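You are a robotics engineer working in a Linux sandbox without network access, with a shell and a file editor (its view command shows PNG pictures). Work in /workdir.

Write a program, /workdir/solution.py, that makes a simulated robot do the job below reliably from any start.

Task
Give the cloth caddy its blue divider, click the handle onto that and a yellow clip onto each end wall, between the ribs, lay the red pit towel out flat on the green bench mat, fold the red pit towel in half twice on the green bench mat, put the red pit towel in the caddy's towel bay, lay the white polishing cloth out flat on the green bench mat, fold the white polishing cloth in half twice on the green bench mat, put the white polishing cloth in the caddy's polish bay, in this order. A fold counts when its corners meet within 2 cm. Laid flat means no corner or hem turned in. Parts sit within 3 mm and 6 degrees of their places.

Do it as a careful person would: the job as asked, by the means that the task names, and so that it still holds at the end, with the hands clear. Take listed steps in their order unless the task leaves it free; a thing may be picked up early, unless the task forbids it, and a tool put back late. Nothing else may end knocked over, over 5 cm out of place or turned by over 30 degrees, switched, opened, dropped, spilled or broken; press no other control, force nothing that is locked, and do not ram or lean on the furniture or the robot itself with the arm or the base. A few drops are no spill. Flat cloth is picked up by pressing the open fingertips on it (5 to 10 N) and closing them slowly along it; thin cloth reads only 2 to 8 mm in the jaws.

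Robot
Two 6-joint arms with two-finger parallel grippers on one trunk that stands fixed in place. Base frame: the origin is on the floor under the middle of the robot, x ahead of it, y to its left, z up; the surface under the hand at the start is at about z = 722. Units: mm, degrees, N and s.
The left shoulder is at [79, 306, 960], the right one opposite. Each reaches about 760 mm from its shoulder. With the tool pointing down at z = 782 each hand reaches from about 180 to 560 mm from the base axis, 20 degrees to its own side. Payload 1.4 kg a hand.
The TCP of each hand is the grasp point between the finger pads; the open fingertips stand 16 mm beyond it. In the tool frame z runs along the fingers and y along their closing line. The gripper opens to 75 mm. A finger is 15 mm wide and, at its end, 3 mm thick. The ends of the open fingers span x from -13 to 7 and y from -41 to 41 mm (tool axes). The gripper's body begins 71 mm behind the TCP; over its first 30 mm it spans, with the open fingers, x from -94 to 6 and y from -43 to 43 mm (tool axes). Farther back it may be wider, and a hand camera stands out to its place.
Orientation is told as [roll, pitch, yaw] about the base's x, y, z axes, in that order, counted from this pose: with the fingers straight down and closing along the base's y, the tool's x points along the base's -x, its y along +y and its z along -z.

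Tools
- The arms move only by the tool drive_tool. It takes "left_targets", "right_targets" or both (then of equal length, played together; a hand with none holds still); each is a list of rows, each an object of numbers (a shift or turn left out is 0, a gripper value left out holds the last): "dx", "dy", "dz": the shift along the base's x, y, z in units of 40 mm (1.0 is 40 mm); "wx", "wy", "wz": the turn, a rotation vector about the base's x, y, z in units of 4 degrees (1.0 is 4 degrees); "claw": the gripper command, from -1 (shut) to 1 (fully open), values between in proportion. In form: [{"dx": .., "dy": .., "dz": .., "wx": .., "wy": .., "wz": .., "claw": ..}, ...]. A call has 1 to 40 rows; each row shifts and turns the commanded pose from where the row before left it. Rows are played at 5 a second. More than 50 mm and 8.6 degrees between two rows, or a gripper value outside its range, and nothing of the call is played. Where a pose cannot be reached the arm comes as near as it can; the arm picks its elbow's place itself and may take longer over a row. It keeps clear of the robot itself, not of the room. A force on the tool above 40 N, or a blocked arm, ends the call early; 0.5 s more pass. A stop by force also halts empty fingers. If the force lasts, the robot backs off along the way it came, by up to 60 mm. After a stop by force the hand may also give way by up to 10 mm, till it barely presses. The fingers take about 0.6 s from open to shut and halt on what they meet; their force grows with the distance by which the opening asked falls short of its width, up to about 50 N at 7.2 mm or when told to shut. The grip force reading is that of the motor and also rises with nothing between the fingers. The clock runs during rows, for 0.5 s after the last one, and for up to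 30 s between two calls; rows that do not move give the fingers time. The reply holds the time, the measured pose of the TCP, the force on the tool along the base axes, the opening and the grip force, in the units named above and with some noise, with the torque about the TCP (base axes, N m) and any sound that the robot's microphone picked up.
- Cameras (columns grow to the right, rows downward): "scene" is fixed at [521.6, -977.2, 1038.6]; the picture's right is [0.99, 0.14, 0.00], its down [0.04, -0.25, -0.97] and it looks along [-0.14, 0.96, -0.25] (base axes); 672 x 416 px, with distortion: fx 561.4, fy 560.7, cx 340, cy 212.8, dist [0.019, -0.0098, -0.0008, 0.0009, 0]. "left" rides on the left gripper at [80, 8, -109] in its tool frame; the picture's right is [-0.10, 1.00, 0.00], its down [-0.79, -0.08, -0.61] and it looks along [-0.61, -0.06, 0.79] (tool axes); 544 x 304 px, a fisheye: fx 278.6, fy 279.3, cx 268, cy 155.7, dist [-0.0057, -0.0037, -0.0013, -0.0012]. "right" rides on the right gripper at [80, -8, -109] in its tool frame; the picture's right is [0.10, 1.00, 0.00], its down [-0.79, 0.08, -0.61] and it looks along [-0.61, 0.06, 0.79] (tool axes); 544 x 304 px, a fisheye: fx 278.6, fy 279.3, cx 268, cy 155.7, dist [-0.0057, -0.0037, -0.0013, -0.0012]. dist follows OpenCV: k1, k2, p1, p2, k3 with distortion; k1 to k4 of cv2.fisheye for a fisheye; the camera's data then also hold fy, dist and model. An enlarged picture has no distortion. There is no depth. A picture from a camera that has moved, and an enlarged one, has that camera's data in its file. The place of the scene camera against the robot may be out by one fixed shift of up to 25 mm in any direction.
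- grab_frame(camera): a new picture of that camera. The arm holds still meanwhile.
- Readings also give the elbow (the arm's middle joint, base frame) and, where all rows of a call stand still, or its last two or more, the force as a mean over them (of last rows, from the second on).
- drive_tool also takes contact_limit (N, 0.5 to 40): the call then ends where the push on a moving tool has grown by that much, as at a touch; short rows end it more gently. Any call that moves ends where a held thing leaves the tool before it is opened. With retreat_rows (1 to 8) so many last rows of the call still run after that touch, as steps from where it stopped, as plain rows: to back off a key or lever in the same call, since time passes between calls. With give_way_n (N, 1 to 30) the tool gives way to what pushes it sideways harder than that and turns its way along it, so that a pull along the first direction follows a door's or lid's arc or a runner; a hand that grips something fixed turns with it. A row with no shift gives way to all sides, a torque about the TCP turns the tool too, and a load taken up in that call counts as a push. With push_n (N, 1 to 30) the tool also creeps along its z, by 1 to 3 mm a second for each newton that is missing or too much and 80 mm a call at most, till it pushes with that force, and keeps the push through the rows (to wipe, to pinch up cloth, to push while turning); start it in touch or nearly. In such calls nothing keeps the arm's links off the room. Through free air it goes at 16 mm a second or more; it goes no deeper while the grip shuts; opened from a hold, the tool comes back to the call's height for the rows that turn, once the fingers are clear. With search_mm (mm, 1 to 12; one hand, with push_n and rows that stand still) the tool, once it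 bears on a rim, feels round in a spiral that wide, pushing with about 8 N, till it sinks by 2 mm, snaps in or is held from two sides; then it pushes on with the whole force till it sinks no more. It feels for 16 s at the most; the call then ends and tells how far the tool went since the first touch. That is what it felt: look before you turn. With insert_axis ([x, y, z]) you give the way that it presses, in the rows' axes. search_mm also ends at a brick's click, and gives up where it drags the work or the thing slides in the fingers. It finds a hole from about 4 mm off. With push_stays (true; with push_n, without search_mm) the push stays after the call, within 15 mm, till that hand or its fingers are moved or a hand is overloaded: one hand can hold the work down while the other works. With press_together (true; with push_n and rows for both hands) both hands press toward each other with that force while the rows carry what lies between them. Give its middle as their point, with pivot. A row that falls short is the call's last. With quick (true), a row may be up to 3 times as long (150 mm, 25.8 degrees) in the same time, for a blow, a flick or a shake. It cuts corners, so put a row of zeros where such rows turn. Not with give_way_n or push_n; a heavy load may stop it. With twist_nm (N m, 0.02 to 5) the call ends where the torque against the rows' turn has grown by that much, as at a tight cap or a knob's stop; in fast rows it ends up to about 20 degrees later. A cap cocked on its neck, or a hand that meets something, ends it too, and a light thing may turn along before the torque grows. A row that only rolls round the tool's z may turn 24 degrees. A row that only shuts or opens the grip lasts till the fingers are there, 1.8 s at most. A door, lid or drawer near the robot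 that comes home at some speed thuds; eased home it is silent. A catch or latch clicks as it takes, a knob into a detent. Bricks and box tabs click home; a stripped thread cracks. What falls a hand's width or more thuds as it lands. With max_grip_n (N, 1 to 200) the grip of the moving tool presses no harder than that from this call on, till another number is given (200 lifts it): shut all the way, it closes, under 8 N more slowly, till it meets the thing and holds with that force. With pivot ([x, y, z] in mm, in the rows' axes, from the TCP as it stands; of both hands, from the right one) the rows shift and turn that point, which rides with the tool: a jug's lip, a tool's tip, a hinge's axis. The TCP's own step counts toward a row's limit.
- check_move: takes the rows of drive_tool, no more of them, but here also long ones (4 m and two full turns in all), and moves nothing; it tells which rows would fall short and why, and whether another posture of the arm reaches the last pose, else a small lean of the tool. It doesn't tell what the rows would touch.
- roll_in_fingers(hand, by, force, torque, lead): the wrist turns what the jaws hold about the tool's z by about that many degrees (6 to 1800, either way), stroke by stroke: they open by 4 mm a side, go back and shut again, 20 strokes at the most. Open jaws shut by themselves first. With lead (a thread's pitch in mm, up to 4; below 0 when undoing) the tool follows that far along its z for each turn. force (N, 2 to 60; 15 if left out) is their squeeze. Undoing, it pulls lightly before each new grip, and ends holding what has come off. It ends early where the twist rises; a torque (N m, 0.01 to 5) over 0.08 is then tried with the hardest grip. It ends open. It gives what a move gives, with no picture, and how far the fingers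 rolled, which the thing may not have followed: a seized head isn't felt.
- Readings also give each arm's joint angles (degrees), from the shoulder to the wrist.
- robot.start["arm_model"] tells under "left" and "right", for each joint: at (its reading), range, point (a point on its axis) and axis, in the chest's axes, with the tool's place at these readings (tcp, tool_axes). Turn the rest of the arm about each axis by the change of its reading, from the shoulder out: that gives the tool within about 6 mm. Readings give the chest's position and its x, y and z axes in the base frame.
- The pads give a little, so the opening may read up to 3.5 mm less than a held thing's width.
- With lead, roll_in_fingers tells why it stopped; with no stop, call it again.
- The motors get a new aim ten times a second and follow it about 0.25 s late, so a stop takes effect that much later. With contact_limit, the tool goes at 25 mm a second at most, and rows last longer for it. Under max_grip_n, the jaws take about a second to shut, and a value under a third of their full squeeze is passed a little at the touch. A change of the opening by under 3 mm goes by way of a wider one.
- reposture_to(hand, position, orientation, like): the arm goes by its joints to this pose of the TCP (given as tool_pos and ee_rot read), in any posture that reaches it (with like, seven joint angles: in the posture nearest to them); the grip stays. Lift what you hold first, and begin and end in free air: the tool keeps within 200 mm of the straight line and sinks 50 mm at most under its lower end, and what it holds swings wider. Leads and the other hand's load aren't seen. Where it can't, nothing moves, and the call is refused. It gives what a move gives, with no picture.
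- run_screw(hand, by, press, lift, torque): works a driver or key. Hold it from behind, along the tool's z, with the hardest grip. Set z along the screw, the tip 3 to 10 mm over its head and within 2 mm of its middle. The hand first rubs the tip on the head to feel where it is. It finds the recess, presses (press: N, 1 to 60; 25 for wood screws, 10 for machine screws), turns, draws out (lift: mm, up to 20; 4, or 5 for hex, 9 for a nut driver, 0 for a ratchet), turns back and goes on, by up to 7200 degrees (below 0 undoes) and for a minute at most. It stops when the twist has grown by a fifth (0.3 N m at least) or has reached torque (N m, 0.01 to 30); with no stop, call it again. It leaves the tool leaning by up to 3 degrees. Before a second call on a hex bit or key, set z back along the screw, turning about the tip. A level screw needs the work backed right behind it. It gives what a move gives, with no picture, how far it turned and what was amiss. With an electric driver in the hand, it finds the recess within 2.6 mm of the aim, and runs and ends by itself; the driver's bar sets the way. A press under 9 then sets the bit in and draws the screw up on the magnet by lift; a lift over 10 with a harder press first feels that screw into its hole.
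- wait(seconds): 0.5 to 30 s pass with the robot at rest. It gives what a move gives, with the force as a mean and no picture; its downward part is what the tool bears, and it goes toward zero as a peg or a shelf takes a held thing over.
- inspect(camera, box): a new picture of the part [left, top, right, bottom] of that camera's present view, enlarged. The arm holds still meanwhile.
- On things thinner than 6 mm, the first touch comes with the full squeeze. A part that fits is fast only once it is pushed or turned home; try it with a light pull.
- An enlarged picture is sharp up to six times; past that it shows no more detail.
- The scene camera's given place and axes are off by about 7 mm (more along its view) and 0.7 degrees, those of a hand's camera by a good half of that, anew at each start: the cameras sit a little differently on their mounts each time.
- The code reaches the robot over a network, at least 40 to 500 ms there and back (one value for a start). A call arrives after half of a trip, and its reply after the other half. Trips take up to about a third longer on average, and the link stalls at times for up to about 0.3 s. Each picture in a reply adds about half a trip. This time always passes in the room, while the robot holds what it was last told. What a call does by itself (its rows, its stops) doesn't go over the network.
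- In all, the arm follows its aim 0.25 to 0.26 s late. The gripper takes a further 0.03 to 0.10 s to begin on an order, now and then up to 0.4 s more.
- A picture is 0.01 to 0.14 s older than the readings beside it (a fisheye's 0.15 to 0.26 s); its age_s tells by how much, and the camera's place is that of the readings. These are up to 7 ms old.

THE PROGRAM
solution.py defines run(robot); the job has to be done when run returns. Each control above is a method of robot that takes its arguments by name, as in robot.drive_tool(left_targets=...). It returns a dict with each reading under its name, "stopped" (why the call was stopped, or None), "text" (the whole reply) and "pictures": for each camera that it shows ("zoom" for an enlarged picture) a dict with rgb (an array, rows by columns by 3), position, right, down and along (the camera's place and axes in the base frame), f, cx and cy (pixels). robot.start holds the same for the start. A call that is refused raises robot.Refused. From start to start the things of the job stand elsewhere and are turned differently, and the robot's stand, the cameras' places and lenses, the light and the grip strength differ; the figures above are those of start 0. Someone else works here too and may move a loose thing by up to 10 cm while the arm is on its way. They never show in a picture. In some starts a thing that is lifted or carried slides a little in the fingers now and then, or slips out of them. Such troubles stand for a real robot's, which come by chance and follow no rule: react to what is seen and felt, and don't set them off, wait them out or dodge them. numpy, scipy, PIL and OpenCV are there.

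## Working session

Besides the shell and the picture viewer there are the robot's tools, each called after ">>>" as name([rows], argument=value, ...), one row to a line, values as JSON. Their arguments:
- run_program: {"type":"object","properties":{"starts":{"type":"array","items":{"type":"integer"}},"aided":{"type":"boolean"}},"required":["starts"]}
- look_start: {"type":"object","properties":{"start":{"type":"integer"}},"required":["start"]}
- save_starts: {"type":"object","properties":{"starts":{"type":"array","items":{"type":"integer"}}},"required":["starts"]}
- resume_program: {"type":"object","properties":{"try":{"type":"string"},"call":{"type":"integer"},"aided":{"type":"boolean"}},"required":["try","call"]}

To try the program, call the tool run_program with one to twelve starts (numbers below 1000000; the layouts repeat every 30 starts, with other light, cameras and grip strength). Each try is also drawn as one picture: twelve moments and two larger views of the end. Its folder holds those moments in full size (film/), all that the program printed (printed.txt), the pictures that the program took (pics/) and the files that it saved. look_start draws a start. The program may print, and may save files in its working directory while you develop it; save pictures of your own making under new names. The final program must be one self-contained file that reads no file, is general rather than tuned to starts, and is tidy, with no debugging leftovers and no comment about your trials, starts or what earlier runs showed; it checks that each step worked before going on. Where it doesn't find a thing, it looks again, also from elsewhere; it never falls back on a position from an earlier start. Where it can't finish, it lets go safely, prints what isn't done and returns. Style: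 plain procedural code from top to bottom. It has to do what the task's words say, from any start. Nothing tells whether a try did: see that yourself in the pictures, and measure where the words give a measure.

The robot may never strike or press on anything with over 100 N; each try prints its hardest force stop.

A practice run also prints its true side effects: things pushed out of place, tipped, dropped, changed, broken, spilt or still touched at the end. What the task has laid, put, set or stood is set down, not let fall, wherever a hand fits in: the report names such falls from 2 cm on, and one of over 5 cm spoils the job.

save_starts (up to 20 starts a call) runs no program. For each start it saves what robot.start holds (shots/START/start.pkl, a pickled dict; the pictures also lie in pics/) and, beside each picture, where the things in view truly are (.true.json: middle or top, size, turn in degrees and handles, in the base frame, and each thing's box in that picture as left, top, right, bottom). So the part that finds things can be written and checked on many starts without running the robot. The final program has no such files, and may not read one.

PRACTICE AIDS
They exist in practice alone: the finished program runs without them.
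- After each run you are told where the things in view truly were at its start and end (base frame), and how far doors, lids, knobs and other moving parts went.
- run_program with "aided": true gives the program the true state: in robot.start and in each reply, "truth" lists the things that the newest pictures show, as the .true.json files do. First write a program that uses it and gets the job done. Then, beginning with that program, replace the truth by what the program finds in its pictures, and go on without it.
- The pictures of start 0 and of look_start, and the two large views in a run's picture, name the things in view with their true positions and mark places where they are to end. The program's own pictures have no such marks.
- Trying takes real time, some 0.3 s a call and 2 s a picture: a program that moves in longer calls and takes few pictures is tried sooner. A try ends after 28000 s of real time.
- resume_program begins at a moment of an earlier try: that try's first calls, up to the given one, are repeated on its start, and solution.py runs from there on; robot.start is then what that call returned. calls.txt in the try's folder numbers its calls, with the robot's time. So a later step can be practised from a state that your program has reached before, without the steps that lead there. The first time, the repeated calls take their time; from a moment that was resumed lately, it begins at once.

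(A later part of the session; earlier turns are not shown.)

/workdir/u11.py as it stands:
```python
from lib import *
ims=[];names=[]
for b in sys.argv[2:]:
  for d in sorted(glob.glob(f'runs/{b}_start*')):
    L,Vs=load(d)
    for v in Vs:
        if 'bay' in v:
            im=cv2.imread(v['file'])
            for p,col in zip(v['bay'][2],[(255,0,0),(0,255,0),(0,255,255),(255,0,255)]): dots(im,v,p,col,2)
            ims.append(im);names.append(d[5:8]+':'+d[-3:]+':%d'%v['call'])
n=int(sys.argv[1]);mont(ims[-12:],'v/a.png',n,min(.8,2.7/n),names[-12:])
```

>>> run_program(starts=[151,181,161,191,230,232,162,165,240,294,209,282], aided=true)

```text
start 151: the program ran to its end; ended at 352 s after 134 calls; force stops 0; side effects: none; picture: runs/030_start151/film.png
truly, at the start (base frame, mm): blue divider middle [575.0, -150.0, 757.0], turned -90.0 degrees; carrying handle middle [285.0, 43.0, 736.0], turned -90.0 degrees; yellow label clip middle [347.0, 64.0, 735.0], turned 147.0 degrees; yellow label clip middle [362.0, 5.0, 735.0], turned -90.0 degrees; red pit towel middle [607.0, -461.0, 740.0], its own corners [[580.0, -412.0, 726.0], [517.0, -519.0, 725.0], [729.0, -518.0, 727.0], [652.0, -340.0, 726.0]], 44% lying open; green bench mat top [385.0, -225.0, 724.0], turned -90.0 degrees; caddy's towel bay top [499.0, 43.0, 726.0], turned -90.0 degrees; white polishing cloth middle [372.0, -488.0, 737.0], its own corners [[312.0, -423.0, 723.0], [294.0, -476.0, 736.0], [440.0, -542.0, 723.0], [450.0, -437.0, 723.0]], 26% lying open; caddy's polish bay top [321.0, 43.0, 726.0], turned -90.0 degrees; cloth caddy middle [410.0, 43.0, 744.0], turned -90.0 degrees; green club t-shirt middle [368.0, 306.0, 748.0], its own corners (two of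 the hem, then the upper outer ends) [[474.0, 255.0, 724.0], [379.0, 350.0, 724.0], [376.0, 319.0, 728.0], [411.0, 217.0, 723.0]], the middle of its top edge [302.0, 322.0, 726.0], 22% lying open
truly, at the end (base frame, mm): blue divider middle [575.0, -150.0, 757.0], turned -90.0 degrees; carrying handle middle [285.0, 43.0, 736.0], turned -90.0 degrees; yellow label clip middle [347.0, 64.0, 735.0], turned 147.0 degrees; yellow label clip middle [362.0, 5.0, 735.0], turned -90.0 degrees; red pit towel middle [607.0, -461.0, 740.0], its own corners [[580.0, -412.0, 726.0], [517.0, -519.0, 725.0], [729.0, -518.0, 727.0], [652.0, -340.0, 726.0]], 44% lying open; green bench mat top [385.0, -225.0, 724.0], turned -90.0 degrees; caddy's towel bay top [499.0, 44.0, 726.0], turned -90.0 degrees; white polishing cloth middle [514.0, 61.0, 733.0], its own corners [[457.0, -8.0, 732.0], [459.0, 8.0, 729.0], [450.0, 11.0, 727.0], [461.0, -7.0, 736.0]], 24% lying open; caddy's polish bay top [321.0, 43.0, 726.0], turned -90.0 degrees; cloth caddy middle [410.0, 43.0, 744.0], turned -90.0 degrees; green club t-shirt middle [368.0, 306.0, 748.0], its own corners (two of the hem, then the upper outer ends) [[474.0, 255.0, 724.0], [379.0, 350.0, 724.0], [376.0, 319.0, 728.0], [411.0, 217.0, 723.0]], the middle of its top edge [302.0, 322.0, 726.0], 22% lying open; folded blue t-shirt middle [638.0, 314.0, 753.0], turned -89.0 degrees; folded blue t-shirt middle [635.0, 317.0, 732.0], turned -91.0 degrees

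start 181: the program ran to its end; ended at 478 s after 185 calls; force stops 0; side effects: none; picture: runs/030_start181/film.png
truly, at the start (base frame, mm): blue divider middle [575.0, -150.0, 757.0], turned -90.0 degrees; carrying handle middle [285.0, 43.0, 736.0], turned -90.0 degrees; yellow label clip middle [347.0, 64.0, 735.0], turned 147.0 degrees; yellow label clip middle [362.0, 5.0, 735.0], turned -90.0 degrees; red pit towel middle [607.0, -461.0, 740.0], its own corners [[581.0, -412.0, 726.0], [517.0, -519.0, 725.0], [729.0, -517.0, 727.0], [652.0, -339.0, 726.0]], 44% lying open; green bench mat top [385.0, -225.0, 724.0], turned -90.0 degrees; caddy's towel bay top [499.0, 43.0, 726.0], turned -90.0 degrees; white polishing cloth middle [372.0, -487.0, 737.0], its own corners [[312.0, -423.0, 723.0], [294.0, -476.0, 736.0], [440.0, -542.0, 723.0], [450.0, -437.0, 723.0]], 26% lying open; caddy's polish bay top [321.0, 43.0, 726.0], turned -90.0 degrees; green club t-shirt middle [367.0, 307.0, 748.0], its own corners (two of the hem, then the upper outer ends) [[474.0, 255.0, 724.0], [379.0, 350.0, 724.0], [376.0, 319.0, 728.0], [411.0, 218.0, 723.0]], the middle of its top edge [301.0, 322.0, 726.0], 22% lying open; folded blue t-shirt middle [638.0, 314.0, 753.0], turned -89.0 degrees; folded blue t-shirt middle [635.0, 318.0, 732.0], turned -91.0 degrees; cloth caddy middle [410.0, 43.0, 744.0], turned -90.0 degrees
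truly, at the end (base frame, mm): blue divider middle [575.0, -150.0, 757.0], turned -90.0 degrees; carrying handle middle [285.0, 31.0, 736.0], turned -89.0 degrees; yellow label clip middle [346.0, 52.0, 735.0], turned 147.0 degrees; yellow label clip middle [363.0, -5.0, 735.0], turned -89.0 degrees; red pit towel middle [607.0, -461.0, 740.0], its own corners [[581.0, -412.0, 726.0], [517.0, -519.0, 725.0], [729.0, -517.0, 727.0], [652.0, -339.0, 726.0]], 44% lying open; green bench mat top [385.0, -225.0, 724.0], turned -90.0 degrees; caddy's towel bay top [499.0, 36.0, 726.0], turned -89.0 degrees; white polishing cloth middle [511.0, 58.0, 733.0], its own corners [[460.0, -8.0, 733.0], [461.0, -14.0, 731.0], [441.0, 10.0, 734.0], [441.0, 11.0, 727.0]], 26% lying open; caddy's polish bay top [321.0, 32.0, 726.0], turned -89.0 degrees; cloth caddy middle [410.0, 34.0, 744.0], turned -89.0 degrees; green club t-shirt middle [367.0, 307.0, 748.0], its own corners (two of the hem, then the upper outer ends) [[474.0, 255.0, 724.0], [379.0, 350.0, 724.0], [376.0, 319.0, 728.0], [411.0, 218.0, 723.0]], the middle of its top edge [301.0, 322.0, 726.0], 22% lying open; folded blue t-shirt middle [638.0, 314.0, 753.0], turned -89.0 degrees; folded blue t-shirt middle [635.0, 318.0, 732.0], turned -91.0 degrees

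start 161: the program ran to its end; ended at 365 s after 127 calls; force stops 0; side effects: none; picture: runs/030_start161/film.png
truly, at the start (base frame, mm): blue divider middle [625.0, -150.0, 757.0], turned -90.0 degrees; carrying handle middle [365.0, 57.0, 736.0], turned -88.0 degrees; yellow label clip middle [412.0, 81.0, 735.0], turned -90.0 degrees; yellow label clip middle [412.0, 5.0, 735.0], turned -90.0 degrees; red pit towel middle [630.0, -479.0, 735.0], its own corners [[547.0, -435.0, 725.0], [519.0, -520.0, 731.0], [719.0, -505.0, 725.0], [717.0, -349.0, 725.0]], 54% lying open; green bench mat top [435.0, -225.0, 724.0], turned -90.0 degrees; caddy's towel bay top [549.0, 43.0, 726.0], turned -90.0 degrees; white polishing cloth middle [400.0, -476.0, 739.0], its own corners [[331.0, -419.0, 735.0], [319.0, -478.0, 739.0], [472.0, -505.0, 723.0], [443.0, -386.0, 725.0]], 25% lying open; caddy's polish bay top [371.0, 43.0, 726.0], turned -90.0 degrees; green club t-shirt middle [417.0, 307.0, 748.0], its own corners (two of the hem, then the upper outer ends) [[524.0, 255.0, 724.0], [429.0, 350.0, 724.0], [426.0, 319.0, 728.0], [461.0, 218.0, 723.0]], the middle of its top edge [351.0, 322.0, 726.0], 22% lying open; folded blue t-shirt middle [688.0, 314.0, 753.0], turned -89.0 degrees; folded blue t-shirt middle [685.0, 318.0, 732.0], turned -91.0 degrees; cloth caddy middle [460.0, 43.0, 744.0], turned -90.0 degrees
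truly, at the end (base frame, mm): blue divider middle [625.0, -150.0, 757.0], turned -90.0 degrees; carrying handle middle [365.0, 57.0, 736.0], turned -87.0 degrees; yellow label clip middle [412.0, 81.0, 735.0], turned -90.0 degrees; yellow label clip middle [412.0, 5.0, 735.0], turned -90.0 degrees; red pit towel middle [630.0, -479.0, 735.0], its own corners [[547.0, -435.0, 725.0], [519.0, -520.0, 731.0], [719.0, -505.0, 725.0], [717.0, -349.0, 725.0]], 54% lying open; green bench mat top [435.0, -225.0, 724.0], turned -90.0 degrees; caddy's towel bay top [549.0, 43.0, 726.0], turned -90.0 degrees; white polishing cloth middle [571.0, 61.0, 733.0], its own corners [[518.0, -2.0, 727.0], [523.0, -1.0, 729.0], [528.0, -18.0, 734.0], [517.0, -5.0, 728.0]], 25% lying open; caddy's polish bay top [371.0, 43.0, 726.0], turned -90.0 degrees; cloth caddy middle [460.0, 43.0, 744.0], turned -90.0 degrees; green club t-shirt middle [417.0, 307.0, 748.0], its own corners (two of the hem, then the upper outer ends) [[524.0, 255.0, 724.0], [429.0, 350.0, 724.0], [426.0, 319.0, 728.0], [461.0, 218.0, 723.0]], the middle of its top edge [351.0, 322.0, 726.0], 22% lying open; folded blue t-shirt middle [688.0, 314.0, 753.0], turned -89.0 degrees; folded blue t-shirt middle [685.0, 318.0, 732.0], turned -91.0 degrees

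start 191: the program ran to its end; ended at 425 s after 165 calls; force stops 0; side effects: none; picture: runs/030_start191/film.png
truly, at the start (base frame, mm): blue divider middle [625.0, -150.0, 757.0], turned -90.0 degrees; carrying handle middle [365.0, 57.0, 736.0], turned -88.0 degrees; yellow label clip middle [412.0, 81.0, 735.0], turned -90.0 degrees; yellow label clip middle [412.0, 5.0, 735.0], turned -90.0 degrees; red pit towel middle [630.0, -479.0, 735.0], its own corners [[547.0, -436.0, 725.0], [519.0, -520.0, 731.0], [718.0, -506.0, 725.0], [717.0, -349.0, 725.0]], 54% lying open; green bench mat top [435.0, -225.0, 724.0], turned -90.0 degrees; caddy's towel bay top [549.0, 43.0, 726.0], turned -90.0 degrees; white polishing cloth middle [400.0, -476.0, 739.0], its own corners [[330.0, -419.0, 735.0], [319.0, -478.0, 739.0], [472.0, -505.0, 723.0], [443.0, -386.0, 725.0]], 25% lying open; caddy's polish bay top [371.0, 43.0, 726.0], turned -90.0 degrees; green club t-shirt middle [418.0, 306.0, 748.0], its own corners (two of the hem, then the upper outer ends) [[524.0, 255.0, 724.0], [429.0, 350.0, 724.0], [426.0, 319.0, 728.0], [461.0, 217.0, 723.0]], the middle of its top edge [352.0, 322.0, 726.0], 22% lying open; folded blue t-shirt middle [688.0, 314.0, 753.0], turned -89.0 degrees; folded blue t-shirt middle [685.0, 317.0, 732.0], turned -91.0 degrees; cloth caddy middle [460.0, 43.0, 744.0], turned -90.0 degrees
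truly, at the end (base frame, mm): blue divider middle [625.0, -150.0, 757.0], turned -90.0 degrees; carrying handle middle [365.0, 57.0, 736.0], turned -87.0 degrees; yellow label clip middle [412.0, 82.0, 735.0], turned -90.0 degrees; yellow label clip middle [412.0, 6.0, 735.0], turned -90.0 degrees; red pit towel middle [630.0, -479.0, 735.0], its own corners [[547.0, -436.0, 725.0], [519.0, -520.0, 731.0], [718.0, -506.0, 725.0], [717.0, -349.0, 725.0]], 54% lying open; green bench mat top [435.0, -225.0, 724.0], turned -90.0 degrees; caddy's towel bay top [549.0, 44.0, 726.0], turned -90.0 degrees; white polishing cloth middle [564.0, 64.0, 732.0], its own corners [[505.0, 1.0, 728.0], [510.0, -2.0, 728.0], [503.0, 11.0, 732.0], [507.0, -1.0, 732.0]], 25% lying open; caddy's polish bay top [371.0, 44.0, 726.0], turned -90.0 degrees; cloth caddy middle [460.0, 44.0, 744.0], turned -90.0 degrees; green club t-shirt middle [418.0, 306.0, 748.0], its own corners (two of the hem, then the upper outer ends) [[524.0, 255.0, 724.0], [429.0, 350.0, 724.0], [426.0, 319.0, 728.0], [461.0, 217.0, 723.0]], the middle of its top edge [352.0, 322.0, 726.0], 22% lying open; folded blue t-shirt middle [688.0, 314.0, 753.0], turned -89.0 degrees; folded blue t-shirt middle [685.0, 317.0, 732.0], turned -91.0 degrees

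start 230: the program ran to its end; ended at 458 s after 176 calls; force stops 0; side effects: none; picture: runs/030_start230/film.png
truly, at the start (base frame, mm): blue divider middle [625.0, -150.0, 757.0], turned -90.0 degrees; carrying handle middle [333.0, 35.0, 736.0], turned -177.0 degrees; yellow label clip middle [417.0, 57.0, 735.0], turned 59.0 degrees; yellow label clip middle [412.0, 5.0, 735.0], turned -90.0 degrees; red pit towel middle [644.0, -502.0, 739.0], its own corners [[600.0, -476.0, 725.0], [582.0, -592.0, 729.0], [739.0, -449.0, 725.0], [610.0, -377.0, 726.0]], 40% lying open; green bench mat top [435.0, -225.0, 724.0], turned -90.0 degrees; caddy's towel bay top [549.0, 43.0, 726.0], turned -90.0 degrees; white polishing cloth middle [348.0, -461.0, 739.0], its own corners [[256.0, -415.0, 739.0], [264.0, -469.0, 732.0], [429.0, -504.0, 723.0], [404.0, -379.0, 725.0]], 27% lying open; caddy's polish bay top [371.0, 43.0, 726.0], turned -90.0 degrees; green club t-shirt middle [418.0, 306.0, 748.0], its own corners (two of the hem, then the upper outer ends) [[524.0, 255.0, 724.0], [429.0, 350.0, 724.0], [426.0, 319.0, 728.0], [461.0, 217.0, 723.0]], the middle of its top edge [352.0, 322.0, 726.0], 22% lying open; folded blue t-shirt middle [688.0, 314.0, 753.0], turned -89.0 degrees; folded blue t-shirt middle [685.0, 317.0, 732.0], turned -91.0 degrees; cloth caddy middle [460.0, 43.0, 744.0], turned -90.0 degrees
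truly, at the end (base frame, mm): blue divider middle [625.0, -150.0, 757.0], turned -90.0 degrees; carrying handle middle [333.0, 35.0, 736.0], turned -177.0 degrees; yellow label clip middle [417.0, 57.0, 735.0], turned 59.0 degrees; yellow label clip middle [412.0, 5.0, 735.0], turned -90.0 degrees; red pit towel middle [644.0, -502.0, 739.0], its own corners [[600.0, -476.0, 725.0], [582.0, -592.0, 729.0], [739.0, -449.0, 725.0], [610.0, -377.0, 726.0]], 40% lying open; green bench mat top [435.0, -225.0, 724.0], turned -90.0 degrees; caddy's towel bay top [549.0, 43.0, 726.0], turned -90.0 degrees; white polishing cloth middle [575.0, 61.0, 737.0], its own corners [[523.0, 5.0, 729.0], [522.0, 2.0, 727.0], [537.0, -4.0, 727.0], [559.0, -15.0, 727.0]], 22% lying open; caddy's polish bay top [371.0, 43.0, 726.0], turned -90.0 degrees; cloth caddy middle [460.0, 43.0, 744.0], turned -90.0 degrees; green club t-shirt middle [418.0, 306.0, 748.0], its own corners (two of the hem, then the upper outer ends) [[524.0, 255.0, 724.0], [429.0, 350.0, 724.0], [426.0, 319.0, 728.0], [461.0, 217.0, 723.0]], the middle of its top edge [352.0, 322.0, 726.0], 22% lying open; folded blue t-shirt middle [688.0, 314.0, 753.0], turned -89.0 degrees; folded blue t-shirt middle [685.0, 317.0, 732.0], turned -91.0 degrees

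start 232: the program ran to its end; ended at 398 s after 148 calls; force stops 0; side effects: none; picture: runs/030_start232/film.png
truly, at the start (base frame, mm): blue divider middle [575.0, -100.0, 757.0], turned -90.0 degrees; carrying handle middle [257.0, 110.0, 736.0], turned -72.0 degrees; yellow label clip middle [362.0, 131.0, 735.0], turned -90.0 degrees; yellow label clip middle [366.0, 74.0, 735.0], turned 37.0 degrees; red pit towel middle [548.0, -412.0, 736.0], its own corners [[470.0, -382.0, 725.0], [464.0, -488.0, 728.0], [684.0, -469.0, 728.0], [582.0, -262.0, 726.0]], 55% lying open; green bench mat top [385.0, -175.0, 724.0], turned -90.0 degrees; caddy's towel bay top [499.0, 93.0, 726.0], turned -90.0 degrees; white polishing cloth middle [331.0, -421.0, 739.0], its own corners [[241.0, -374.0, 744.0], [254.0, -421.0, 737.0], [407.0, -455.0, 723.0], [379.0, -337.0, 726.0]], 24% lying open; caddy's polish bay top [321.0, 93.0, 726.0], turned -90.0 degrees; green club t-shirt middle [368.0, 356.0, 748.0], its own corners (two of the hem, then the upper outer ends) [[474.0, 305.0, 724.0], [379.0, 400.0, 724.0], [376.0, 369.0, 728.0], [411.0, 267.0, 723.0]], the middle of its top edge [302.0, 372.0, 726.0], 22% lying open; folded blue t-shirt middle [638.0, 364.0, 753.0], turned -89.0 degrees; folded blue t-shirt middle [635.0, 367.0, 732.0], turned -91.0 degrees; cloth caddy middle [410.0, 93.0, 744.0], turned -90.0 degrees
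truly, at the end (base frame, mm): blue divider middle [575.0, -100.0, 757.0], turned -90.0 degrees; carrying handle middle [257.0, 110.0, 736.0], turned -72.0 degrees; yellow label clip middle [362.0, 131.0, 735.0], turned -90.0 degrees; yellow label clip middle [366.0, 74.0, 735.0], turned 37.0 degrees; red pit towel middle [548.0, -412.0, 736.0], its own corners [[470.0, -382.0, 725.0], [464.0, -488.0, 728.0], [684.0, -469.0, 728.0], [582.0, -262.0, 726.0]], 55% lying open; green bench mat top [385.0, -175.0, 724.0], turned -90.0 degrees; caddy's towel bay top [499.0, 93.0, 726.0], turned -90.0 degrees; white polishing cloth middle [508.0, 100.0, 731.0], its own corners [[429.0, 46.0, 729.0], [438.0, 56.0, 740.0], [443.0, 55.0, 737.0], [441.0, 69.0, 735.0]], 28% lying open; caddy's polish bay top [321.0, 93.0, 726.0], turned -90.0 degrees; cloth caddy middle [410.0, 93.0, 744.0], turned -90.0 degrees; green club t-shirt middle [368.0, 356.0, 748.0], its own corners (two of the hem, then the upper outer ends) [[474.0, 305.0, 724.0], [379.0, 400.0, 724.0], [376.0, 369.0, 728.0], [411.0, 267.0, 723.0]], the middle of its top edge [302.0, 372.0, 726.0], 22% lying open; folded blue t-shirt middle [638.0, 364.0, 753.0], turned -89.0 degrees; folded blue t-shirt middle [635.0, 367.0, 732.0], turned -91.0 degrees

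start 162: the program ran to its end; ended at 349 s after 117 calls; force stops 0; side effects: none; picture: runs/030_start162/film.png
truly, at the start (base frame, mm): blue divider middle [575.0, -150.0, 757.0], turned -90.0 degrees; carrying handle middle [285.0, 43.0, 736.0], turned -90.0 degrees; yellow label clip middle [362.0, 81.0, 735.0], turned -90.0 degrees; yellow label clip middle [362.0, 5.0, 735.0], turned -90.0 degrees; red pit towel middle [603.0, -456.0, 738.0], its own corners [[530.0, -423.0, 725.0], [519.0, -536.0, 728.0], [709.0, -473.0, 725.0], [644.0, -312.0, 727.0]], 46% lying open; green bench mat top [385.0, -225.0, 724.0], turned -90.0 degrees; caddy's towel bay top [499.0, 43.0, 726.0], turned -90.0 degrees; white polishing cloth middle [352.0, -498.0, 738.0], its own corners [[276.0, -437.0, 725.0], [278.0, -505.0, 745.0], [427.0, -548.0, 723.0], [407.0, -421.0, 723.0]], 26% lying open; caddy's polish bay top [321.0, 43.0, 726.0], turned -90.0 degrees; green club t-shirt middle [367.0, 307.0, 748.0], its own corners (two of the hem, then the upper outer ends) [[474.0, 255.0, 724.0], [379.0, 350.0, 724.0], [376.0, 319.0, 728.0], [411.0, 218.0, 723.0]], the middle of its top edge [301.0, 322.0, 726.0], 22% lying open; folded blue t-shirt middle [638.0, 314.0, 753.0], turned -89.0 degrees; folded blue t-shirt middle [635.0, 318.0, 732.0], turned -91.0 degrees; cloth caddy middle [410.0, 43.0, 744.0], turned -90.0 degrees
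truly, at the end (base frame, mm): blue divider middle [573.0, -150.0, 757.0], turned -90.0 degrees; carrying handle middle [285.0, 43.0, 736.0], turned -90.0 degrees; yellow label clip middle [362.0, 81.0, 735.0], turned -90.0 degrees; yellow label clip middle [362.0, 5.0, 735.0], turned -90.0 degrees; red pit towel middle [603.0, -456.0, 738.0], its own corners [[530.0, -423.0, 725.0], [519.0, -536.0, 728.0], [709.0, -473.0, 725.0], [644.0, -312.0, 727.0]], 46% lying open; green bench mat top [385.0, -225.0, 724.0], turned -90.0 degrees; caddy's towel bay top [499.0, 43.0, 726.0], turned -90.0 degrees; white polishing cloth middle [459.0, -255.0, 734.0], its own corners [[496.0, -260.0, 744.0], [478.0, -385.0, 734.0], [382.0, -215.0, 734.0], [369.0, -170.0, 742.0]], 41% lying open; caddy's polish bay top [321.0, 43.0, 726.0], turned -90.0 degrees; green club t-shirt middle [367.0, 307.0, 748.0], its own corners (two of the hem, then the upper outer ends) [[474.0, 255.0, 724.0], [379.0, 350.0, 724.0], [376.0, 319.0, 728.0], [411.0, 218.0, 723.0]], the middle of its top edge [301.0, 322.0, 726.0], 22% lying open; cloth caddy middle [410.0, 43.0, 744.0], turned -90.0 degrees; folded blue t-shirt middle [638.0, 314.0, 753.0], turned -89.0 degrees; folded blue t-shirt middle [635.0, 318.0, 732.0], turned -91.0 degrees

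start 165: the program ran to its end; ended at 362 s after 123 calls; force stops 0; side effects: none; picture: runs/030_start165/film.png
truly, at the start (base frame, mm): blue divider middle [575.0, -150.0, 757.0], turned -90.0 degrees; carrying handle middle [285.0, 43.0, 736.0], turned -90.0 degrees; yellow label clip middle [362.0, 81.0, 735.0], turned -90.0 degrees; yellow label clip middle [362.0, 5.0, 735.0], turned -90.0 degrees; red pit towel middle [612.0, -497.0, 738.0], its own corners [[539.0, -464.0, 725.0], [529.0, -577.0, 728.0], [720.0, -514.0, 725.0], [653.0, -353.0, 727.0]], 47% lying open; green bench mat top [385.0, -225.0, 724.0], turned -90.0 degrees; caddy's towel bay top [499.0, 43.0, 726.0], turned -90.0 degrees; white polishing cloth middle [380.0, -501.0, 741.0], its own corners [[289.0, -447.0, 742.0], [298.0, -520.0, 736.0], [468.0, -539.0, 723.0], [409.0, -410.0, 723.0]], 26% lying open; caddy's polish bay top [321.0, 43.0, 726.0], turned -90.0 degrees; cloth caddy middle [410.0, 43.0, 744.0], turned -90.0 degrees; green club t-shirt middle [367.0, 307.0, 748.0], its own corners (two of the hem, then the upper outer ends) [[474.0, 255.0, 724.0], [379.0, 350.0, 724.0], [376.0, 319.0, 728.0], [411.0, 218.0, 723.0]], the middle of its top edge [301.0, 322.0, 726.0], 22% lying open
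truly, at the end (base frame, mm): blue divider middle [575.0, -150.0, 757.0], turned -90.0 degrees; carrying handle middle [285.0, 43.0, 736.0], turned -90.0 degrees; yellow label clip middle [362.0, 81.0, 735.0], turned -90.0 degrees; yellow label clip middle [362.0, 5.0, 735.0], turned -90.0 degrees; red pit towel middle [612.0, -497.0, 738.0], its own corners [[539.0, -464.0, 725.0], [529.0, -577.0, 728.0], [720.0, -514.0, 725.0], [653.0, -353.0, 727.0]], 47% lying open; green bench mat top [385.0, -225.0, 724.0], turned -90.0 degrees; caddy's towel bay top [499.0, 43.0, 726.0], turned -90.0 degrees; white polishing cloth middle [495.0, 63.0, 734.0], its own corners [[415.0, 37.0, 737.0], [417.0, 55.0, 730.0], [415.0, 39.0, 730.0], [420.0, 50.0, 742.0]], 23% lying open; caddy's polish bay top [321.0, 43.0, 726.0], turned -90.0 degrees; cloth caddy middle [410.0, 43.0, 744.0], turned -90.0 degrees; green club t-shirt middle [367.0, 307.0, 748.0], its own corners (two of the hem, then the upper outer ends) [[474.0, 255.0, 724.0], [379.0, 350.0, 724.0], [376.0, 319.0, 728.0], [411.0, 218.0, 723.0]], the middle of its top edge [301.0, 322.0, 726.0], 22% lying open; folded blue t-shirt middle [638.0, 314.0, 753.0], turned -89.0 degrees; folded blue t-shirt middle [635.0, 318.0, 732.0], turned -91.0 degrees

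start 240: the program ran to its end; ended at 380 s after 146 calls; force stops 0; side effects: none; picture: runs/030_start240/film.png
truly, at the start (base frame, mm): blue divider middle [625.0, -100.0, 757.0], turned -90.0 degrees; carrying handle middle [335.0, 93.0, 736.0], turned -90.0 degrees; yellow label clip middle [412.0, 131.0, 735.0], turned -90.0 degrees; yellow label clip middle [426.0, 54.0, 735.0], turned 91.0 degrees; red pit towel middle [673.0, -449.0, 739.0], its own corners [[630.0, -424.0, 725.0], [612.0, -538.0, 728.0], [759.0, -399.0, 725.0], [642.0, -322.0, 726.0]], 40% lying open; green bench mat top [435.0, -175.0, 724.0], turned -90.0 degrees; caddy's towel bay top [549.0, 93.0, 726.0], turned -90.0 degrees; white polishing cloth middle [355.0, -444.0, 739.0], its own corners [[276.0, -385.0, 742.0], [272.0, -447.0, 736.0], [431.0, -481.0, 723.0], [404.0, -357.0, 723.0]], 25% lying open; caddy's polish bay top [371.0, 93.0, 726.0], turned -90.0 degrees; green club t-shirt middle [417.0, 357.0, 748.0], its own corners (two of the hem, then the upper outer ends) [[524.0, 305.0, 724.0], [429.0, 400.0, 724.0], [426.0, 369.0, 728.0], [461.0, 268.0, 723.0]], the middle of its top edge [351.0, 372.0, 726.0], 22% lying open; folded blue t-shirt middle [688.0, 364.0, 753.0], turned -89.0 degrees; folded blue t-shirt middle [685.0, 368.0, 732.0], turned -91.0 degrees; cloth caddy middle [460.0, 93.0, 744.0], turned -90.0 degrees
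truly, at the end (base frame, mm): blue divider middle [625.0, -100.0, 757.0], turned -90.0 degrees; carrying handle middle [335.0, 93.0, 736.0], turned -90.0 degrees; yellow label clip middle [412.0, 132.0, 735.0], turned -90.0 degrees; yellow label clip middle [426.0, 55.0, 735.0], turned 91.0 degrees; red pit towel middle [673.0, -449.0, 739.0], its own corners [[630.0, -424.0, 725.0], [612.0, -538.0, 728.0], [759.0, -399.0, 725.0], [642.0, -322.0, 726.0]], 40% lying open; green bench mat top [435.0, -175.0, 724.0], turned -90.0 degrees; caddy's towel bay top [549.0, 94.0, 726.0], turned -90.0 degrees; white polishing cloth middle [558.0, 87.0, 740.0], its own corners [[498.0, 51.0, 728.0], [594.0, -11.0, 738.0], [450.0, 67.0, 727.0], [522.0, 144.0, 739.0]], 34% lying open; caddy's polish bay top [371.0, 93.0, 726.0], turned -90.0 degrees; cloth caddy middle [460.0, 94.0, 744.0], turned -90.0 degrees; green club t-shirt middle [417.0, 357.0, 748.0], its own corners (two of the hem, then the upper outer ends) [[524.0, 305.0, 724.0], [429.0, 400.0, 724.0], [426.0, 369.0, 728.0], [461.0, 268.0, 723.0]], the middle of its top edge [351.0, 372.0, 726.0], 22% lying open; folded blue t-shirt middle [688.0, 364.0, 753.0], turned -89.0 degrees; folded blue t-shirt middle [685.0, 368.0, 732.0], turned -91.0 degrees

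start 294: the program ran to its end; ended at 363 s after 152 calls; force stops 0; side effects: none; picture: runs/030_start294/film.png
truly, at the start (base frame, mm): blue divider middle [675.0, -100.0, 757.0], turned -90.0 degrees; carrying handle middle [385.0, 93.0, 736.0], turned -90.0 degrees; yellow label clip middle [462.0, 131.0, 735.0], turned -90.0 degrees; yellow label clip middle [467.0, 35.0, 735.0], turned -94.0 degrees; red pit towel middle [667.0, -427.0, 736.0], its own corners [[594.0, -378.0, 725.0], [561.0, -463.0, 725.0], [775.0, -454.0, 725.0], [749.0, -297.0, 727.0]], 51% lying open; green bench mat top [485.0, -175.0, 724.0], turned -90.0 degrees; caddy's towel bay top [599.0, 93.0, 726.0], turned -90.0 degrees; white polishing cloth middle [436.0, -417.0, 739.0], its own corners [[342.0, -370.0, 736.0], [353.0, -425.0, 737.0], [510.0, -450.0, 723.0], [478.0, -325.0, 726.0]], 27% lying open; caddy's polish bay top [421.0, 93.0, 726.0], turned -90.0 degrees; green club t-shirt middle [467.0, 357.0, 748.0], its own corners (two of the hem, then the upper outer ends) [[574.0, 305.0, 724.0], [479.0, 400.0, 724.0], [476.0, 369.0, 728.0], [511.0, 268.0, 723.0]], the middle of its top edge [401.0, 372.0, 726.0], 22% lying open; folded blue t-shirt middle [738.0, 364.0, 753.0], turned -89.0 degrees; folded blue t-shirt middle [735.0, 368.0, 732.0], turned -91.0 degrees; cloth caddy middle [510.0, 93.0, 744.0], turned -90.0 degrees
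truly, at the end (base frame, mm): blue divider middle [675.0, -100.0, 757.0], turned -90.0 degrees; carrying handle middle [385.0, 93.0, 736.0], turned -90.0 degrees; yellow label clip middle [462.0, 131.0, 735.0], turned -90.0 degrees; yellow label clip middle [467.0, 35.0, 735.0], turned -94.0 degrees; red pit towel middle [465.0, -165.0, 727.0], its own corners [[587.0, -37.0, 727.0], [586.0, -294.0, 727.0], [331.0, -291.0, 731.0], [332.0, -43.0, 734.0]], 98% lying open; green bench mat top [485.0, -175.0, 724.0], turned -90.0 degrees; caddy's towel bay top [599.0, 94.0, 726.0], turned -90.0 degrees; white polishing cloth middle [611.0, 110.0, 733.0], its own corners [[548.0, 60.0, 736.0], [537.0, 81.0, 729.0], [533.0, 52.0, 730.0], [543.0, 83.0, 732.0]], 27% lying open; caddy's polish bay top [421.0, 93.0, 726.0], turned -90.0 degrees; green club t-shirt middle [467.0, 357.0, 748.0], its own corners (two of the hem, then the upper outer ends) [[574.0, 305.0, 724.0], [479.0, 400.0, 724.0], [476.0, 369.0, 728.0], [511.0, 268.0, 723.0]], the middle of its top edge [401.0, 372.0, 726.0], 22% lying open; cloth caddy middle [510.0, 94.0, 744.0], turned -90.0 degrees

start 209: the program ran to its end; ended at 514 s after 194 calls; force stops 1, the hardest at 40 N; side effects: none; picture: runs/030_start209/film.png
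truly, at the start (base frame, mm): blue divider middle [675.0, -150.0, 757.0], turned -90.0 degrees; carrying handle middle [372.0, 44.0, 736.0], turned -93.0 degrees; yellow label clip middle [462.0, 81.0, 735.0], turned -90.0 degrees; yellow label clip middle [462.0, 5.0, 735.0], turned -90.0 degrees; red pit towel middle [635.0, -517.0, 739.0], its own corners [[559.0, -485.0, 725.0], [549.0, -585.0, 730.0], [741.0, -541.0, 725.0], [686.0, -376.0, 727.0]], 46% lying open; green bench mat top [485.0, -225.0, 724.0], turned -90.0 degrees; caddy's towel bay top [599.0, 43.0, 726.0], turned -90.0 degrees; white polishing cloth middle [416.0, -490.0, 740.0], its own corners [[330.0, -437.0, 746.0], [343.0, -491.0, 742.0], [487.0, -530.0, 723.0], [468.0, -404.0, 723.0]], 25% lying open; caddy's polish bay top [421.0, 43.0, 726.0], turned -90.0 degrees; green club t-shirt middle [467.0, 307.0, 748.0], its own corners (two of the hem, then the upper outer ends) [[574.0, 255.0, 724.0], [479.0, 350.0, 724.0], [476.0, 319.0, 728.0], [511.0, 218.0, 723.0]], the middle of its top edge [401.0, 322.0, 726.0], 22% lying open; folded blue t-shirt middle [738.0, 314.0, 753.0], turned -89.0 degrees; folded blue t-shirt middle [735.0, 318.0, 732.0], turned -91.0 degrees; cloth caddy middle [510.0, 43.0, 744.0], turned -90.0 degrees
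truly, at the end (base frame, mm): blue divider middle [675.0, -150.0, 757.0], turned -90.0 degrees; carrying handle middle [372.0, 44.0, 736.0], turned -93.0 degrees; yellow label clip middle [462.0, 81.0, 735.0], turned -90.0 degrees; yellow label clip middle [462.0, 5.0, 735.0], turned -90.0 degrees; red pit towel middle [635.0, -517.0, 739.0], its own corners [[559.0, -485.0, 725.0], [549.0, -585.0, 730.0], [741.0, -541.0, 725.0], [686.0, -376.0, 727.0]], 46% lying open; green bench mat top [485.0, -225.0, 724.0], turned -90.0 degrees; caddy's towel bay top [599.0, 43.0, 726.0], turned -90.0 degrees; white polishing cloth middle [617.0, 72.0, 733.0], its own corners [[552.0, 6.0, 735.0], [556.0, 18.0, 748.0], [560.0, 20.0, 727.0], [566.0, 19.0, 729.0]], 25% lying open; caddy's polish bay top [421.0, 43.0, 726.0], turned -90.0 degrees; cloth caddy middle [510.0, 43.0, 744.0], turned -90.0 degrees; green club t-shirt middle [467.0, 307.0, 748.0], its own corners (two of the hem, then the upper outer ends) [[574.0, 255.0, 724.0], [479.0, 350.0, 724.0], [476.0, 319.0, 728.0], [511.0, 218.0, 723.0]], the middle of its top edge [401.0, 322.0, 726.0], 22% lying open; folded blue t-shirt middle [738.0, 314.0, 753.0], turned -89.0 degrees; folded blue t-shirt middle [735.0, 318.0, 732.0], turned -91.0 degrees

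start 282: the program ran to its end; ended at 338 s after 122 calls; force stops 0; side effects: none; picture: runs/030_start282/film.png
truly, at the start (base frame, mm): blue divider middle [575.0, -150.0, 757.0], turned -90.0 degrees; carrying handle middle [285.0, 43.0, 736.0], turned -90.0 degrees; yellow label clip middle [362.0, 81.0, 735.0], turned -90.0 degrees; yellow label clip middle [362.0, 5.0, 735.0], turned -90.0 degrees; red pit towel middle [603.0, -456.0, 738.0], its own corners [[530.0, -423.0, 725.0], [519.0, -536.0, 728.0], [709.0, -473.0, 725.0], [644.0, -312.0, 727.0]], 46% lying open; green bench mat top [385.0, -225.0, 724.0], turned -90.0 degrees; caddy's towel bay top [499.0, 43.0, 726.0], turned -90.0 degrees; white polishing cloth middle [352.0, -498.0, 738.0], its own corners [[276.0, -437.0, 725.0], [278.0, -505.0, 745.0], [427.0, -548.0, 723.0], [407.0, -421.0, 723.0]], 26% lying open; caddy's polish bay top [321.0, 43.0, 726.0], turned -90.0 degrees; green club t-shirt middle [367.0, 307.0, 748.0], its own corners (two of the hem, then the upper outer ends) [[474.0, 255.0, 724.0], [379.0, 350.0, 724.0], [376.0, 319.0, 728.0], [411.0, 218.0, 723.0]], the middle of its top edge [301.0, 322.0, 726.0], 22% lying open; folded blue t-shirt middle [638.0, 314.0, 753.0], turned -89.0 degrees; folded blue t-shirt middle [635.0, 318.0, 732.0], turned -91.0 degrees; cloth caddy middle [410.0, 43.0, 744.0], turned -90.0 degrees
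truly, at the end (base frame, mm): blue divider middle [575.0, -150.0, 757.0], turned -90.0 degrees; carrying handle middle [279.0, 43.0, 736.0], turned -89.0 degrees; yellow label clip middle [362.0, 81.0, 735.0], turned -90.0 degrees; yellow label clip middle [362.0, 5.0, 735.0], turned -90.0 degrees; red pit towel middle [603.0, -456.0, 738.0], its own corners [[530.0, -423.0, 725.0], [519.0, -536.0, 728.0], [709.0, -473.0, 725.0], [644.0, -312.0, 727.0]], 46% lying open; green bench mat top [385.0, -225.0, 724.0], turned -90.0 degrees; caddy's towel bay top [499.0, 43.0, 726.0], turned -90.0 degrees; white polishing cloth middle [427.0, -215.0, 732.0], its own corners [[527.0, -232.0, 731.0], [530.0, -296.0, 732.0], [323.0, -310.0, 737.0], [317.0, -174.0, 751.0]], 57% lying open; caddy's polish bay top [321.0, 43.0, 726.0], turned -90.0 degrees; green club t-shirt middle [367.0, 307.0, 748.0], its own corners (two of the hem, then the upper outer ends) [[474.0, 255.0, 724.0], [379.0, 350.0, 724.0], [376.0, 319.0, 728.0], [411.0, 218.0, 723.0]], the middle of its top edge [301.0, 322.0, 726.0], 22% lying open; cloth caddy middle [410.0, 43.0, 744.0], turned -90.0 degrees; folded blue t-shirt middle [638.0, 314.0, 753.0], turned -89.0 degrees; folded blue t-shirt middle [635.0, 318.0, 732.0], turned -91.0 degrees
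```

```bash
cd /workdir; for d in runs/030_start*; do echo "#### $d"; grep -E "STACK|GAP| stow [0-9.]+ (l|r)|laid|SETTLE|END" $d/log.txt | sed 's/ est \([0-9]*\) .* stroke/ est \1 stroke/' | cut -c1-150 | head -24; done
```

```text
#### runs/030_start151
112 STACK fold gap 14 (4,-4)(11,8)(9,1) z [ 1  4  9 10] 0.25
120 STACK seen gap 15 (4,-4)(11,9)(9,4) z [1 4 7 9] 0.26 est 14 stroke (-12,-12)
120 GAP 14.91
120 STACK before gap 15 (4,-4)(11,9)(9,4) z [1 4 7 9] 0.26
123 stow 10.73 right [0.0 1.0 0.0] 92.12
125 laid [([117, 311, 18], 6.1)] own [[71, 219, 10], [77, 232, 5], [73, 233, 3], [76, 219, 11]]
125 STACK pathB gap 14 (1,-4)(14,2)(14,-3) z [ 3  5 10 11] 0.2
127 laid [([119, 313, 21], 6.0)] own [[73, 222, 10], [78, 236, 5], [72, 237, 3], [78, 221, 13]]
127 STACK pathC gap 17 (1,-6)(15,-1)(16,-6) z [ 3  5 10 13] 0.2
128 STACK slidC gap 17 (1,-7)(15,-2)(16,-7) z [ 3  5 10 13] 0.2
130 laid [([116, 309, 17], 6.0)] own [[73, 216, 10], [74, 232, 5], [65, 234, 3], [76, 217, 14]]
130 STACK pathB gap 20 (2,-9)(18,-8)(17,-11) z [ 3  5 10 14] 0.2
132 STACK stowed gap 21 (3,-9)(19,-7)(18,-11) z [ 3  5  8 12] 0.24
134 SETTLE True
134 END sim 351.7 real 1057.67 cpu 14.52
#### runs/030_start161
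106 STACK fold gap 30 (3,-3)(22,-20)(4,-8) z [ 1  3 13 18] 0.25
113 STACK seen gap 32 (3,-3)(24,-21)(9,-6) z [1 3 8 3] 0.26 est 34 stroke (-4,4)
113 GAP 34.16
113 STACK before gap 32 (3,-3)(24,-21)(9,-6) z [1 3 8 3] 0.26
116 stow 14.81 right [0.0 1.0 0.0] 100.35
118 laid [([116, 308, 19], 5.5)] own [[86, 218, 3], [91, 219, 5], [96, 204, 13], [83, 216, 5]]
118 STACK pathB gap 18 (-1,-5)(14,-10)(2,3) z [ 3  5 13  5] 0.2
120 laid [([119, 312, 22], 5.5)] own [[91, 222, 3], [95, 224, 5], [98, 210, 13], [86, 223, 5]]
120 STACK pathC gap 18 (-2,-4)(12,-7)(-1,5) z [ 3  5 13  5] 0.19
121 STACK slidC gap 19 (-1,-5)(14,-7)(-1,4) z [ 3  5 12  5] 0.19
123 laid [([117, 308, 18], 5.5)] own [[82, 220, 3], [88, 221, 5], [92, 205, 13], [81, 217, 6]]
123 STACK pathB gap 18 (-1,-6)(15,-10)(3,1) z [ 3  5 13  6] 0.2
125 STACK stowed gap 19 (-1,-5)(16,-10)(3,1) z [ 3  5 10  4] 0.25
127 SETTLE True
127 END sim 364.3 real 1024.14 cpu 14.63
#### runs/030_start162
117 END sim 348.6 real 958.23 cpu 15.46
#### runs/030_start165
97 STACK fold gap 16 (-3,0)(6,0)(-10,3) z [ 4  5 13 19] 0.26
102 STACK seen gap 16 (-3,0)(6,0)(-9,5) z [ 4  5 13 17] 0.26 est 16 stroke (8,-4)
109 STACK seen gap 17 (2,-2)(14,-6)(-2,1) z [ 4  4 13 20] 0.26 est 17 stroke (0,0)
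109 GAP 17.44
109 STACK before gap 17 (2,-2)(14,-6)(-2,1) z [ 4  4 13 20] 0.26
112 stow 6.2 left [0.0 1.0 0.0] 105.9
114 laid [([117, 310, 22], 4.4)] own [[31, 256, 12], [33, 274, 10], [26, 266, 10], [37, 268, 19]]
114 STACK pathB gap 18 (-8,-7)(10,-5)(-2,-11) z [10 10 12 19] 0.2
116 laid [([121, 314, 20], 4.4)] own [[36, 259, 11], [38, 277, 8], [35, 261, 8], [41, 270, 16]]
116 STACK pathC gap 18 (-16,-3)(2,-1)(-9,-6) z [ 8  8 11 16] 0.19
117 STACK slidC gap 18 (-15,-6)(2,-1)(-9,-8) z [ 8  8 11 15] 0.19
119 laid [([118, 312, 20], 4.4)] own [[31, 262, 12], [33, 279, 8], [30, 262, 7], [36, 274, 16]]
119 STACK pathB gap 17 (-17,-3)(0,-1)(-12,-6) z [ 7  8 12 16] 0.19
121 STACK stowed gap 18 (-16,-2)(2,0)(-11,-5) z [ 6  6 13 18] 0.23
123 SETTLE True
123 END sim 361.0 real 876.46 cpu 13.77
#### runs/030_start181
158 STACK fold gap 16 (2,-5)(5,2)(-10,5) z [ 1  7 13 16] 0.26
163 STACK seen gap 16 (2,-5)(5,2)(-9,6) z [ 1  7 13 14] 0.26 est 17 stroke (6,-6)
171 STACK seen gap 16 (6,-9)(13,-10)(1,-5) z [ 1  7 13 13] 0.26 est 21 stroke (-4,4)
171 GAP 21.01
171 STACK before gap 16 (6,-9)(13,-10)(1,-5) z [ 1  7 13 13] 0.26
174 stow 9.94 right [0.0 1.0 0.0] 100.62
176 laid [([116, 308, 17], 4.3)] own [[67, 218, 15], [73, 206, 12], [66, 223, 7], [64, 227, 3]]
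176 STACK pathB gap 23 (4,-2)(21,-9)(9,-3) z [ 3  7 12 15] 0.22
178 laid [([117, 311, 19], 3.8)] own [[68, 221, 15], [72, 210, 15], [59, 228, 9], [58, 228, 3]]
178 STACK pathC gap 23 (0,-1)(18,-14)(7,-10) z [ 3  9 15 15] 0.21
179 STACK slidC gap 24 (0,-1)(20,-13)(9,-10) z [ 3 10 15 14] 0.22
181 laid [([115, 310, 18], 3.8)] own [[69, 218, 14], [75, 207, 12], [55, 229, 10], [56, 230, 3]]
181 STACK pathB gap 30 (1,1)(23,-19)(12,-13) z [ 3 10 12 14] 0.22
183 STACK stowed gap 32 (1,0)(25,-20)(19,-19) z [ 3 10  7  9] 0.26
185 SETTLE True
185 END sim 477.7 real 1192.87 cpu 19.85
#### runs/030_start191
136 STACK fold gap 17 (0,-3)(4,0)(-12,6) z [2 4 6 7] 0.26
143 STACK seen gap 16 (0,-3)(4,1)(-11,6) z [2 4 6 7] 0.26 est 18 stroke (8,-6)
151 STACK seen gap 13 (-1,-3)(8,-3)(-5,0) z [2 4 6 7] 0.26 est 14 stroke (2,-2)
151 GAP 14.29
151 STACK before gap 13 (-1,-3)(8,-3)(-5,0) z [2 4 6 7] 0.26
154 stow 14.73 right [0.0 1.0 0.0] 96.81
156 laid [([119, 310, 17], 6.0)] own [[76, 219, 5], [77, 217, 4], [66, 233, 14], [74, 218, 6]]
156 STACK pathB gap 19 (-2,1)(-1,3)(-16,11) z [ 4  5  6 14] 0.2
158 laid [([120, 312, 21], 6.0)] own [[76, 224, 5], [79, 221, 4], [68, 236, 11], [75, 223, 8]]
158 STACK pathC gap 19 (-3,3)(-2,4)(-15,11) z [ 4  5  8 11] 0.2
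159 STACK slidC gap 21 (-4,3)(-4,4)(-19,9) z [ 4  5  8 12] 0.19
161 laid [([118, 309, 17], 6.0)] own [[70, 220, 4], [75, 216, 4], [66, 232, 10], [73, 218, 8]]
161 STACK pathB gap 18 (-4,5)(-2,2)(-16,9) z [ 4  4  8 10] 0.2
163 STACK stowed gap 15 (-3,5)(-1,3)(-13,7) z [4 4 8 8] 0.25
165 SETTLE True
165 END sim 424.5 real 1152.59 cpu 18.37
#### runs/030_start209
179 STACK fold gap 18 (2,-6)(6,6)(-7,-7) z [ 1  2 12 26] 0.26
185 STACK seen gap 19 (2,-5)(10,12)(3,1) z [ 1  1  9 22] 0.27 est 20 stroke (-4,-10)
185 GAP 20.46
185 STACK before gap 19 (2,-5)(10,12)(3,1) z [ 1  1  9 22] 0.27
188 stow 21.6 right [0.0 1.0 0.0] 94.58
190 laid [([119, 321, 27], 3.5)] own [[71, 225, 12], [75, 237, 25], [77, 238, 3], [84, 238, 5]]
190 STACK pathB gap 18 (0,-7)(13,6)(1,2) z [ 3  5 12 25] 0.2
192 STACK stowed gap 19 (1,-6)(14,8)(2,4) z [ 3  5 11 24] 0.25
194 SETTLE True
194 END sim 512.9 real 1254.63 cpu 20.83
#### runs/030_start230
151 STACK fold gap 11 (4,-6)(9,-6)(4,3) z [1 2 1 6] 0.26
156 STACK seen gap 11 (4,-6)(9,-6)(4,3) z [1 2 1 3] 0.26 est 19 stroke (-6,2)
156 GAP 19.87
156 STACK before gap 11 (4,-6)(9,-6)(4,3) z [1 2 1 3] 0.26
159 stow 14.87 right [0.0 1.0 0.0] 92.27
161 laid [([114, 311, 22], 3.9)] own [[84, 235, 5], [85, 228, 3], [63, 239, 3], [78, 227, 3]]
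161 STACK pathC gap 25 (-7,1)(1,7)(-11,22) z [3 5 3 3] 0.19
163 laid [([114, 311, 19], 3.8)] own [[80, 235, 5], [83, 228, 3], [62, 243, 3], [86, 224, 3]]
163 STACK pathB gap 31 (-7,3)(4,-3)(-15,21) z [3 5 3 3] 0.19
164 STACK slidB gap 30 (-7,3)(5,-1)(-15,21) z [3 5 3 3] 0.19
166 laid [([113, 309, 20], 3.8)] own [[78, 232, 4], [86, 224, 3], [65, 239, 3], [88, 221, 3]]
166 STACK pathC gap 29 (-8,8)(3,-2)(-15,21) z [3 4 3 3] 0.19
168 STACK stowed gap 31 (-8,8)(8,-4)(-7,23) z [4 4 3 3] 0.23
176 SETTLE False
176 END sim 457.6 real 1178.64 cpu 18.5
#### runs/030_start232
129 STACK fold gap 16 (-4,-1)(5,-3)(-10,2) z [ 2 12 16 12] 0.25
134 STACK seen gap 16 (-4,-1)(6,-3)(-9,3) z [ 2 10 12 10] 0.26 est 17 stroke (4,0)
134 GAP 17.93
134 STACK before gap 16 (-4,-1)(6,-3)(-9,3) z [ 2 10 12 10] 0.26
137 stow 4.0 left [0.0 1.0 0.0] 101.06
139 laid [([118, 312, 16], 3.9)] own [[44, 222, 5], [52, 233, 17], [58, 231, 14], [59, 244, 13]]
139 STACK pathC gap 27 (-11,-8)(-9,-14)(-22,-15) z [ 5 17 14 13] 0.24
141 laid [([117, 312, 19], 3.9)] own [[39, 228, 4], [47, 238, 15], [53, 238, 12], [55, 250, 11]]
141 STACK pathB gap 27 (-10,-8)(-10,-14)(-22,-16) z [ 4 15 12 11] 0.24
142 STACK slidB gap 32 (-10,-13)(-9,-19)(-22,-23) z [ 5 16 13 11] 0.24
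144 laid [([120, 311, 15], 3.7)] own [[44, 221, 5], [54, 231, 17], [59, 231, 13], [61, 243, 12]]
144 STACK pathC gap 28 (-10,-10)(-10,-15)(-22,-17) z [ 5 17 13 12] 0.24
146 STACK stowed gap 26 (-10,-9)(-9,-14)(-23,-12) z [ 5 16 13 11] 0.28
148 SETTLE True
148 END sim 398.1 real 1165.99 cpu 16.99
#### runs/030_start240
102 STACK fold gap 18 (-5,1)(4,-4)(-12,4) z [ 1  3 10 12] 0.26
107 STACK seen gap 18 (-5,1)(4,-4)(-12,5) z [ 1  3  9 11] 0.26 est 19 stroke (8,-6)
114 STACK seen gap 17 (-3,-1)(11,-10)(-3,-4) z [ 1  3  9 12] 0.25 est 18 stroke (0,0)
114 GAP 18.16
114 STACK before gap 17 (-3,-1)(11,-10)(-3,-4) z [ 1  3  9 12] 0.25
117 stow 11.12 left [-0.0  1.0  0.0] 98.77
119 laid [([115, 313, 11], 7.2)] own [[123, 149, 4], [166, 119, 0], [9, 244, 3], [51, 252, 5]]
119 STACK pathC gap 201 (126,-156)(96,-113)(-8,-42) z [3 0 4 5] 0.32
121 laid [([116, 313, 19], 7.0)] own [[95, 159, 3], [173, 149, -1], [10, 250, 3], [52, 256, 5]]
121 STACK pathB gap 192 (103,-162)(92,-84)(-6,-42) z [ 3 -1  3  5] 0.34
122 STACK slidB gap 192 (121,-149)(106,-71)(0,-44) z [ 3 -1  9  5] 0.33
124 laid [([115, 312, 11], 7.2)] own [[96, 161, 2], [173, 170, -1], [14, 239, 3], [57, 248, 5]]
124 STACK pathC gap 173 (70,-158)(79,-81)(-9,-43) z [ 3 -1  2  5] 0.32
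126 STACK stowed gap 174 (72,-158)(81,-83)(-6,-42) z [ 3 -1  3  5] 0.35
146 SETTLE True
146 END sim 379.4 real 892.9 cpu 15.08
#### runs/030_start282
122 END sim 337.9 real 950.18 cpu 16.47
#### runs/030_start294
100 STACK fold gap 17 (-10,-1)(7,-5)(-7,2) z [ 3  3 18 12] 0.25
105 STACK seen gap 18 (-10,-1)(8,-5)(-7,3) z [ 3  3 16 10] 0.25 est 17 stroke (2,0)
105 GAP 17.83
105 STACK before gap 18 (-10,-1)(8,-5)(-7,3) z [ 3  3 16 10] 0.25
108 stow 12.16 left [-0.0  1.0  0.0] 104.46
110 laid [([123, 311, 24], 3.7)] own [[66, 232, 14], [57, 253, 5], [52, 224, 8], [60, 255, 10]]
110 STACK pathC gap 32 (-29,-5)(-8,-14)(-31,-8) z [ 8  5 14 10] 0.23
112 laid [([118, 313, 24], 3.6)] own [[59, 235, 11], [50, 255, 5], [45, 227, 6], [54, 261, 11]]
112 STACK pathB gap 35 (-28,-5)(-8,-14)(-34,-9) z [ 6  5 11 11] 0.23
113 STACK slidB gap 38 (-30,-8)(-9,-16)(-35,-14) z [ 6  5  9 14] 0.23
115 laid [([123, 311, 24], 3.8)] own [[67, 232, 13], [53, 255, 5], [47, 226, 6], [61, 256, 12]]
115 STACK pathC gap 33 (-29,-6)(-6,-20)(-30,-14) z [ 6  5 13 12] 0.24
117 STACK stowed gap 33 (-29,-4)(-8,-15)(-31,-10) z [ 6  5 12  8] 0.27
119 SETTLE True
152 END sim 362.7 real 1001.17 cpu 16.84
```

```bash
cd /workdir; python3 u11.py 4 030 | tail -3
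```

```text
(no output)
```

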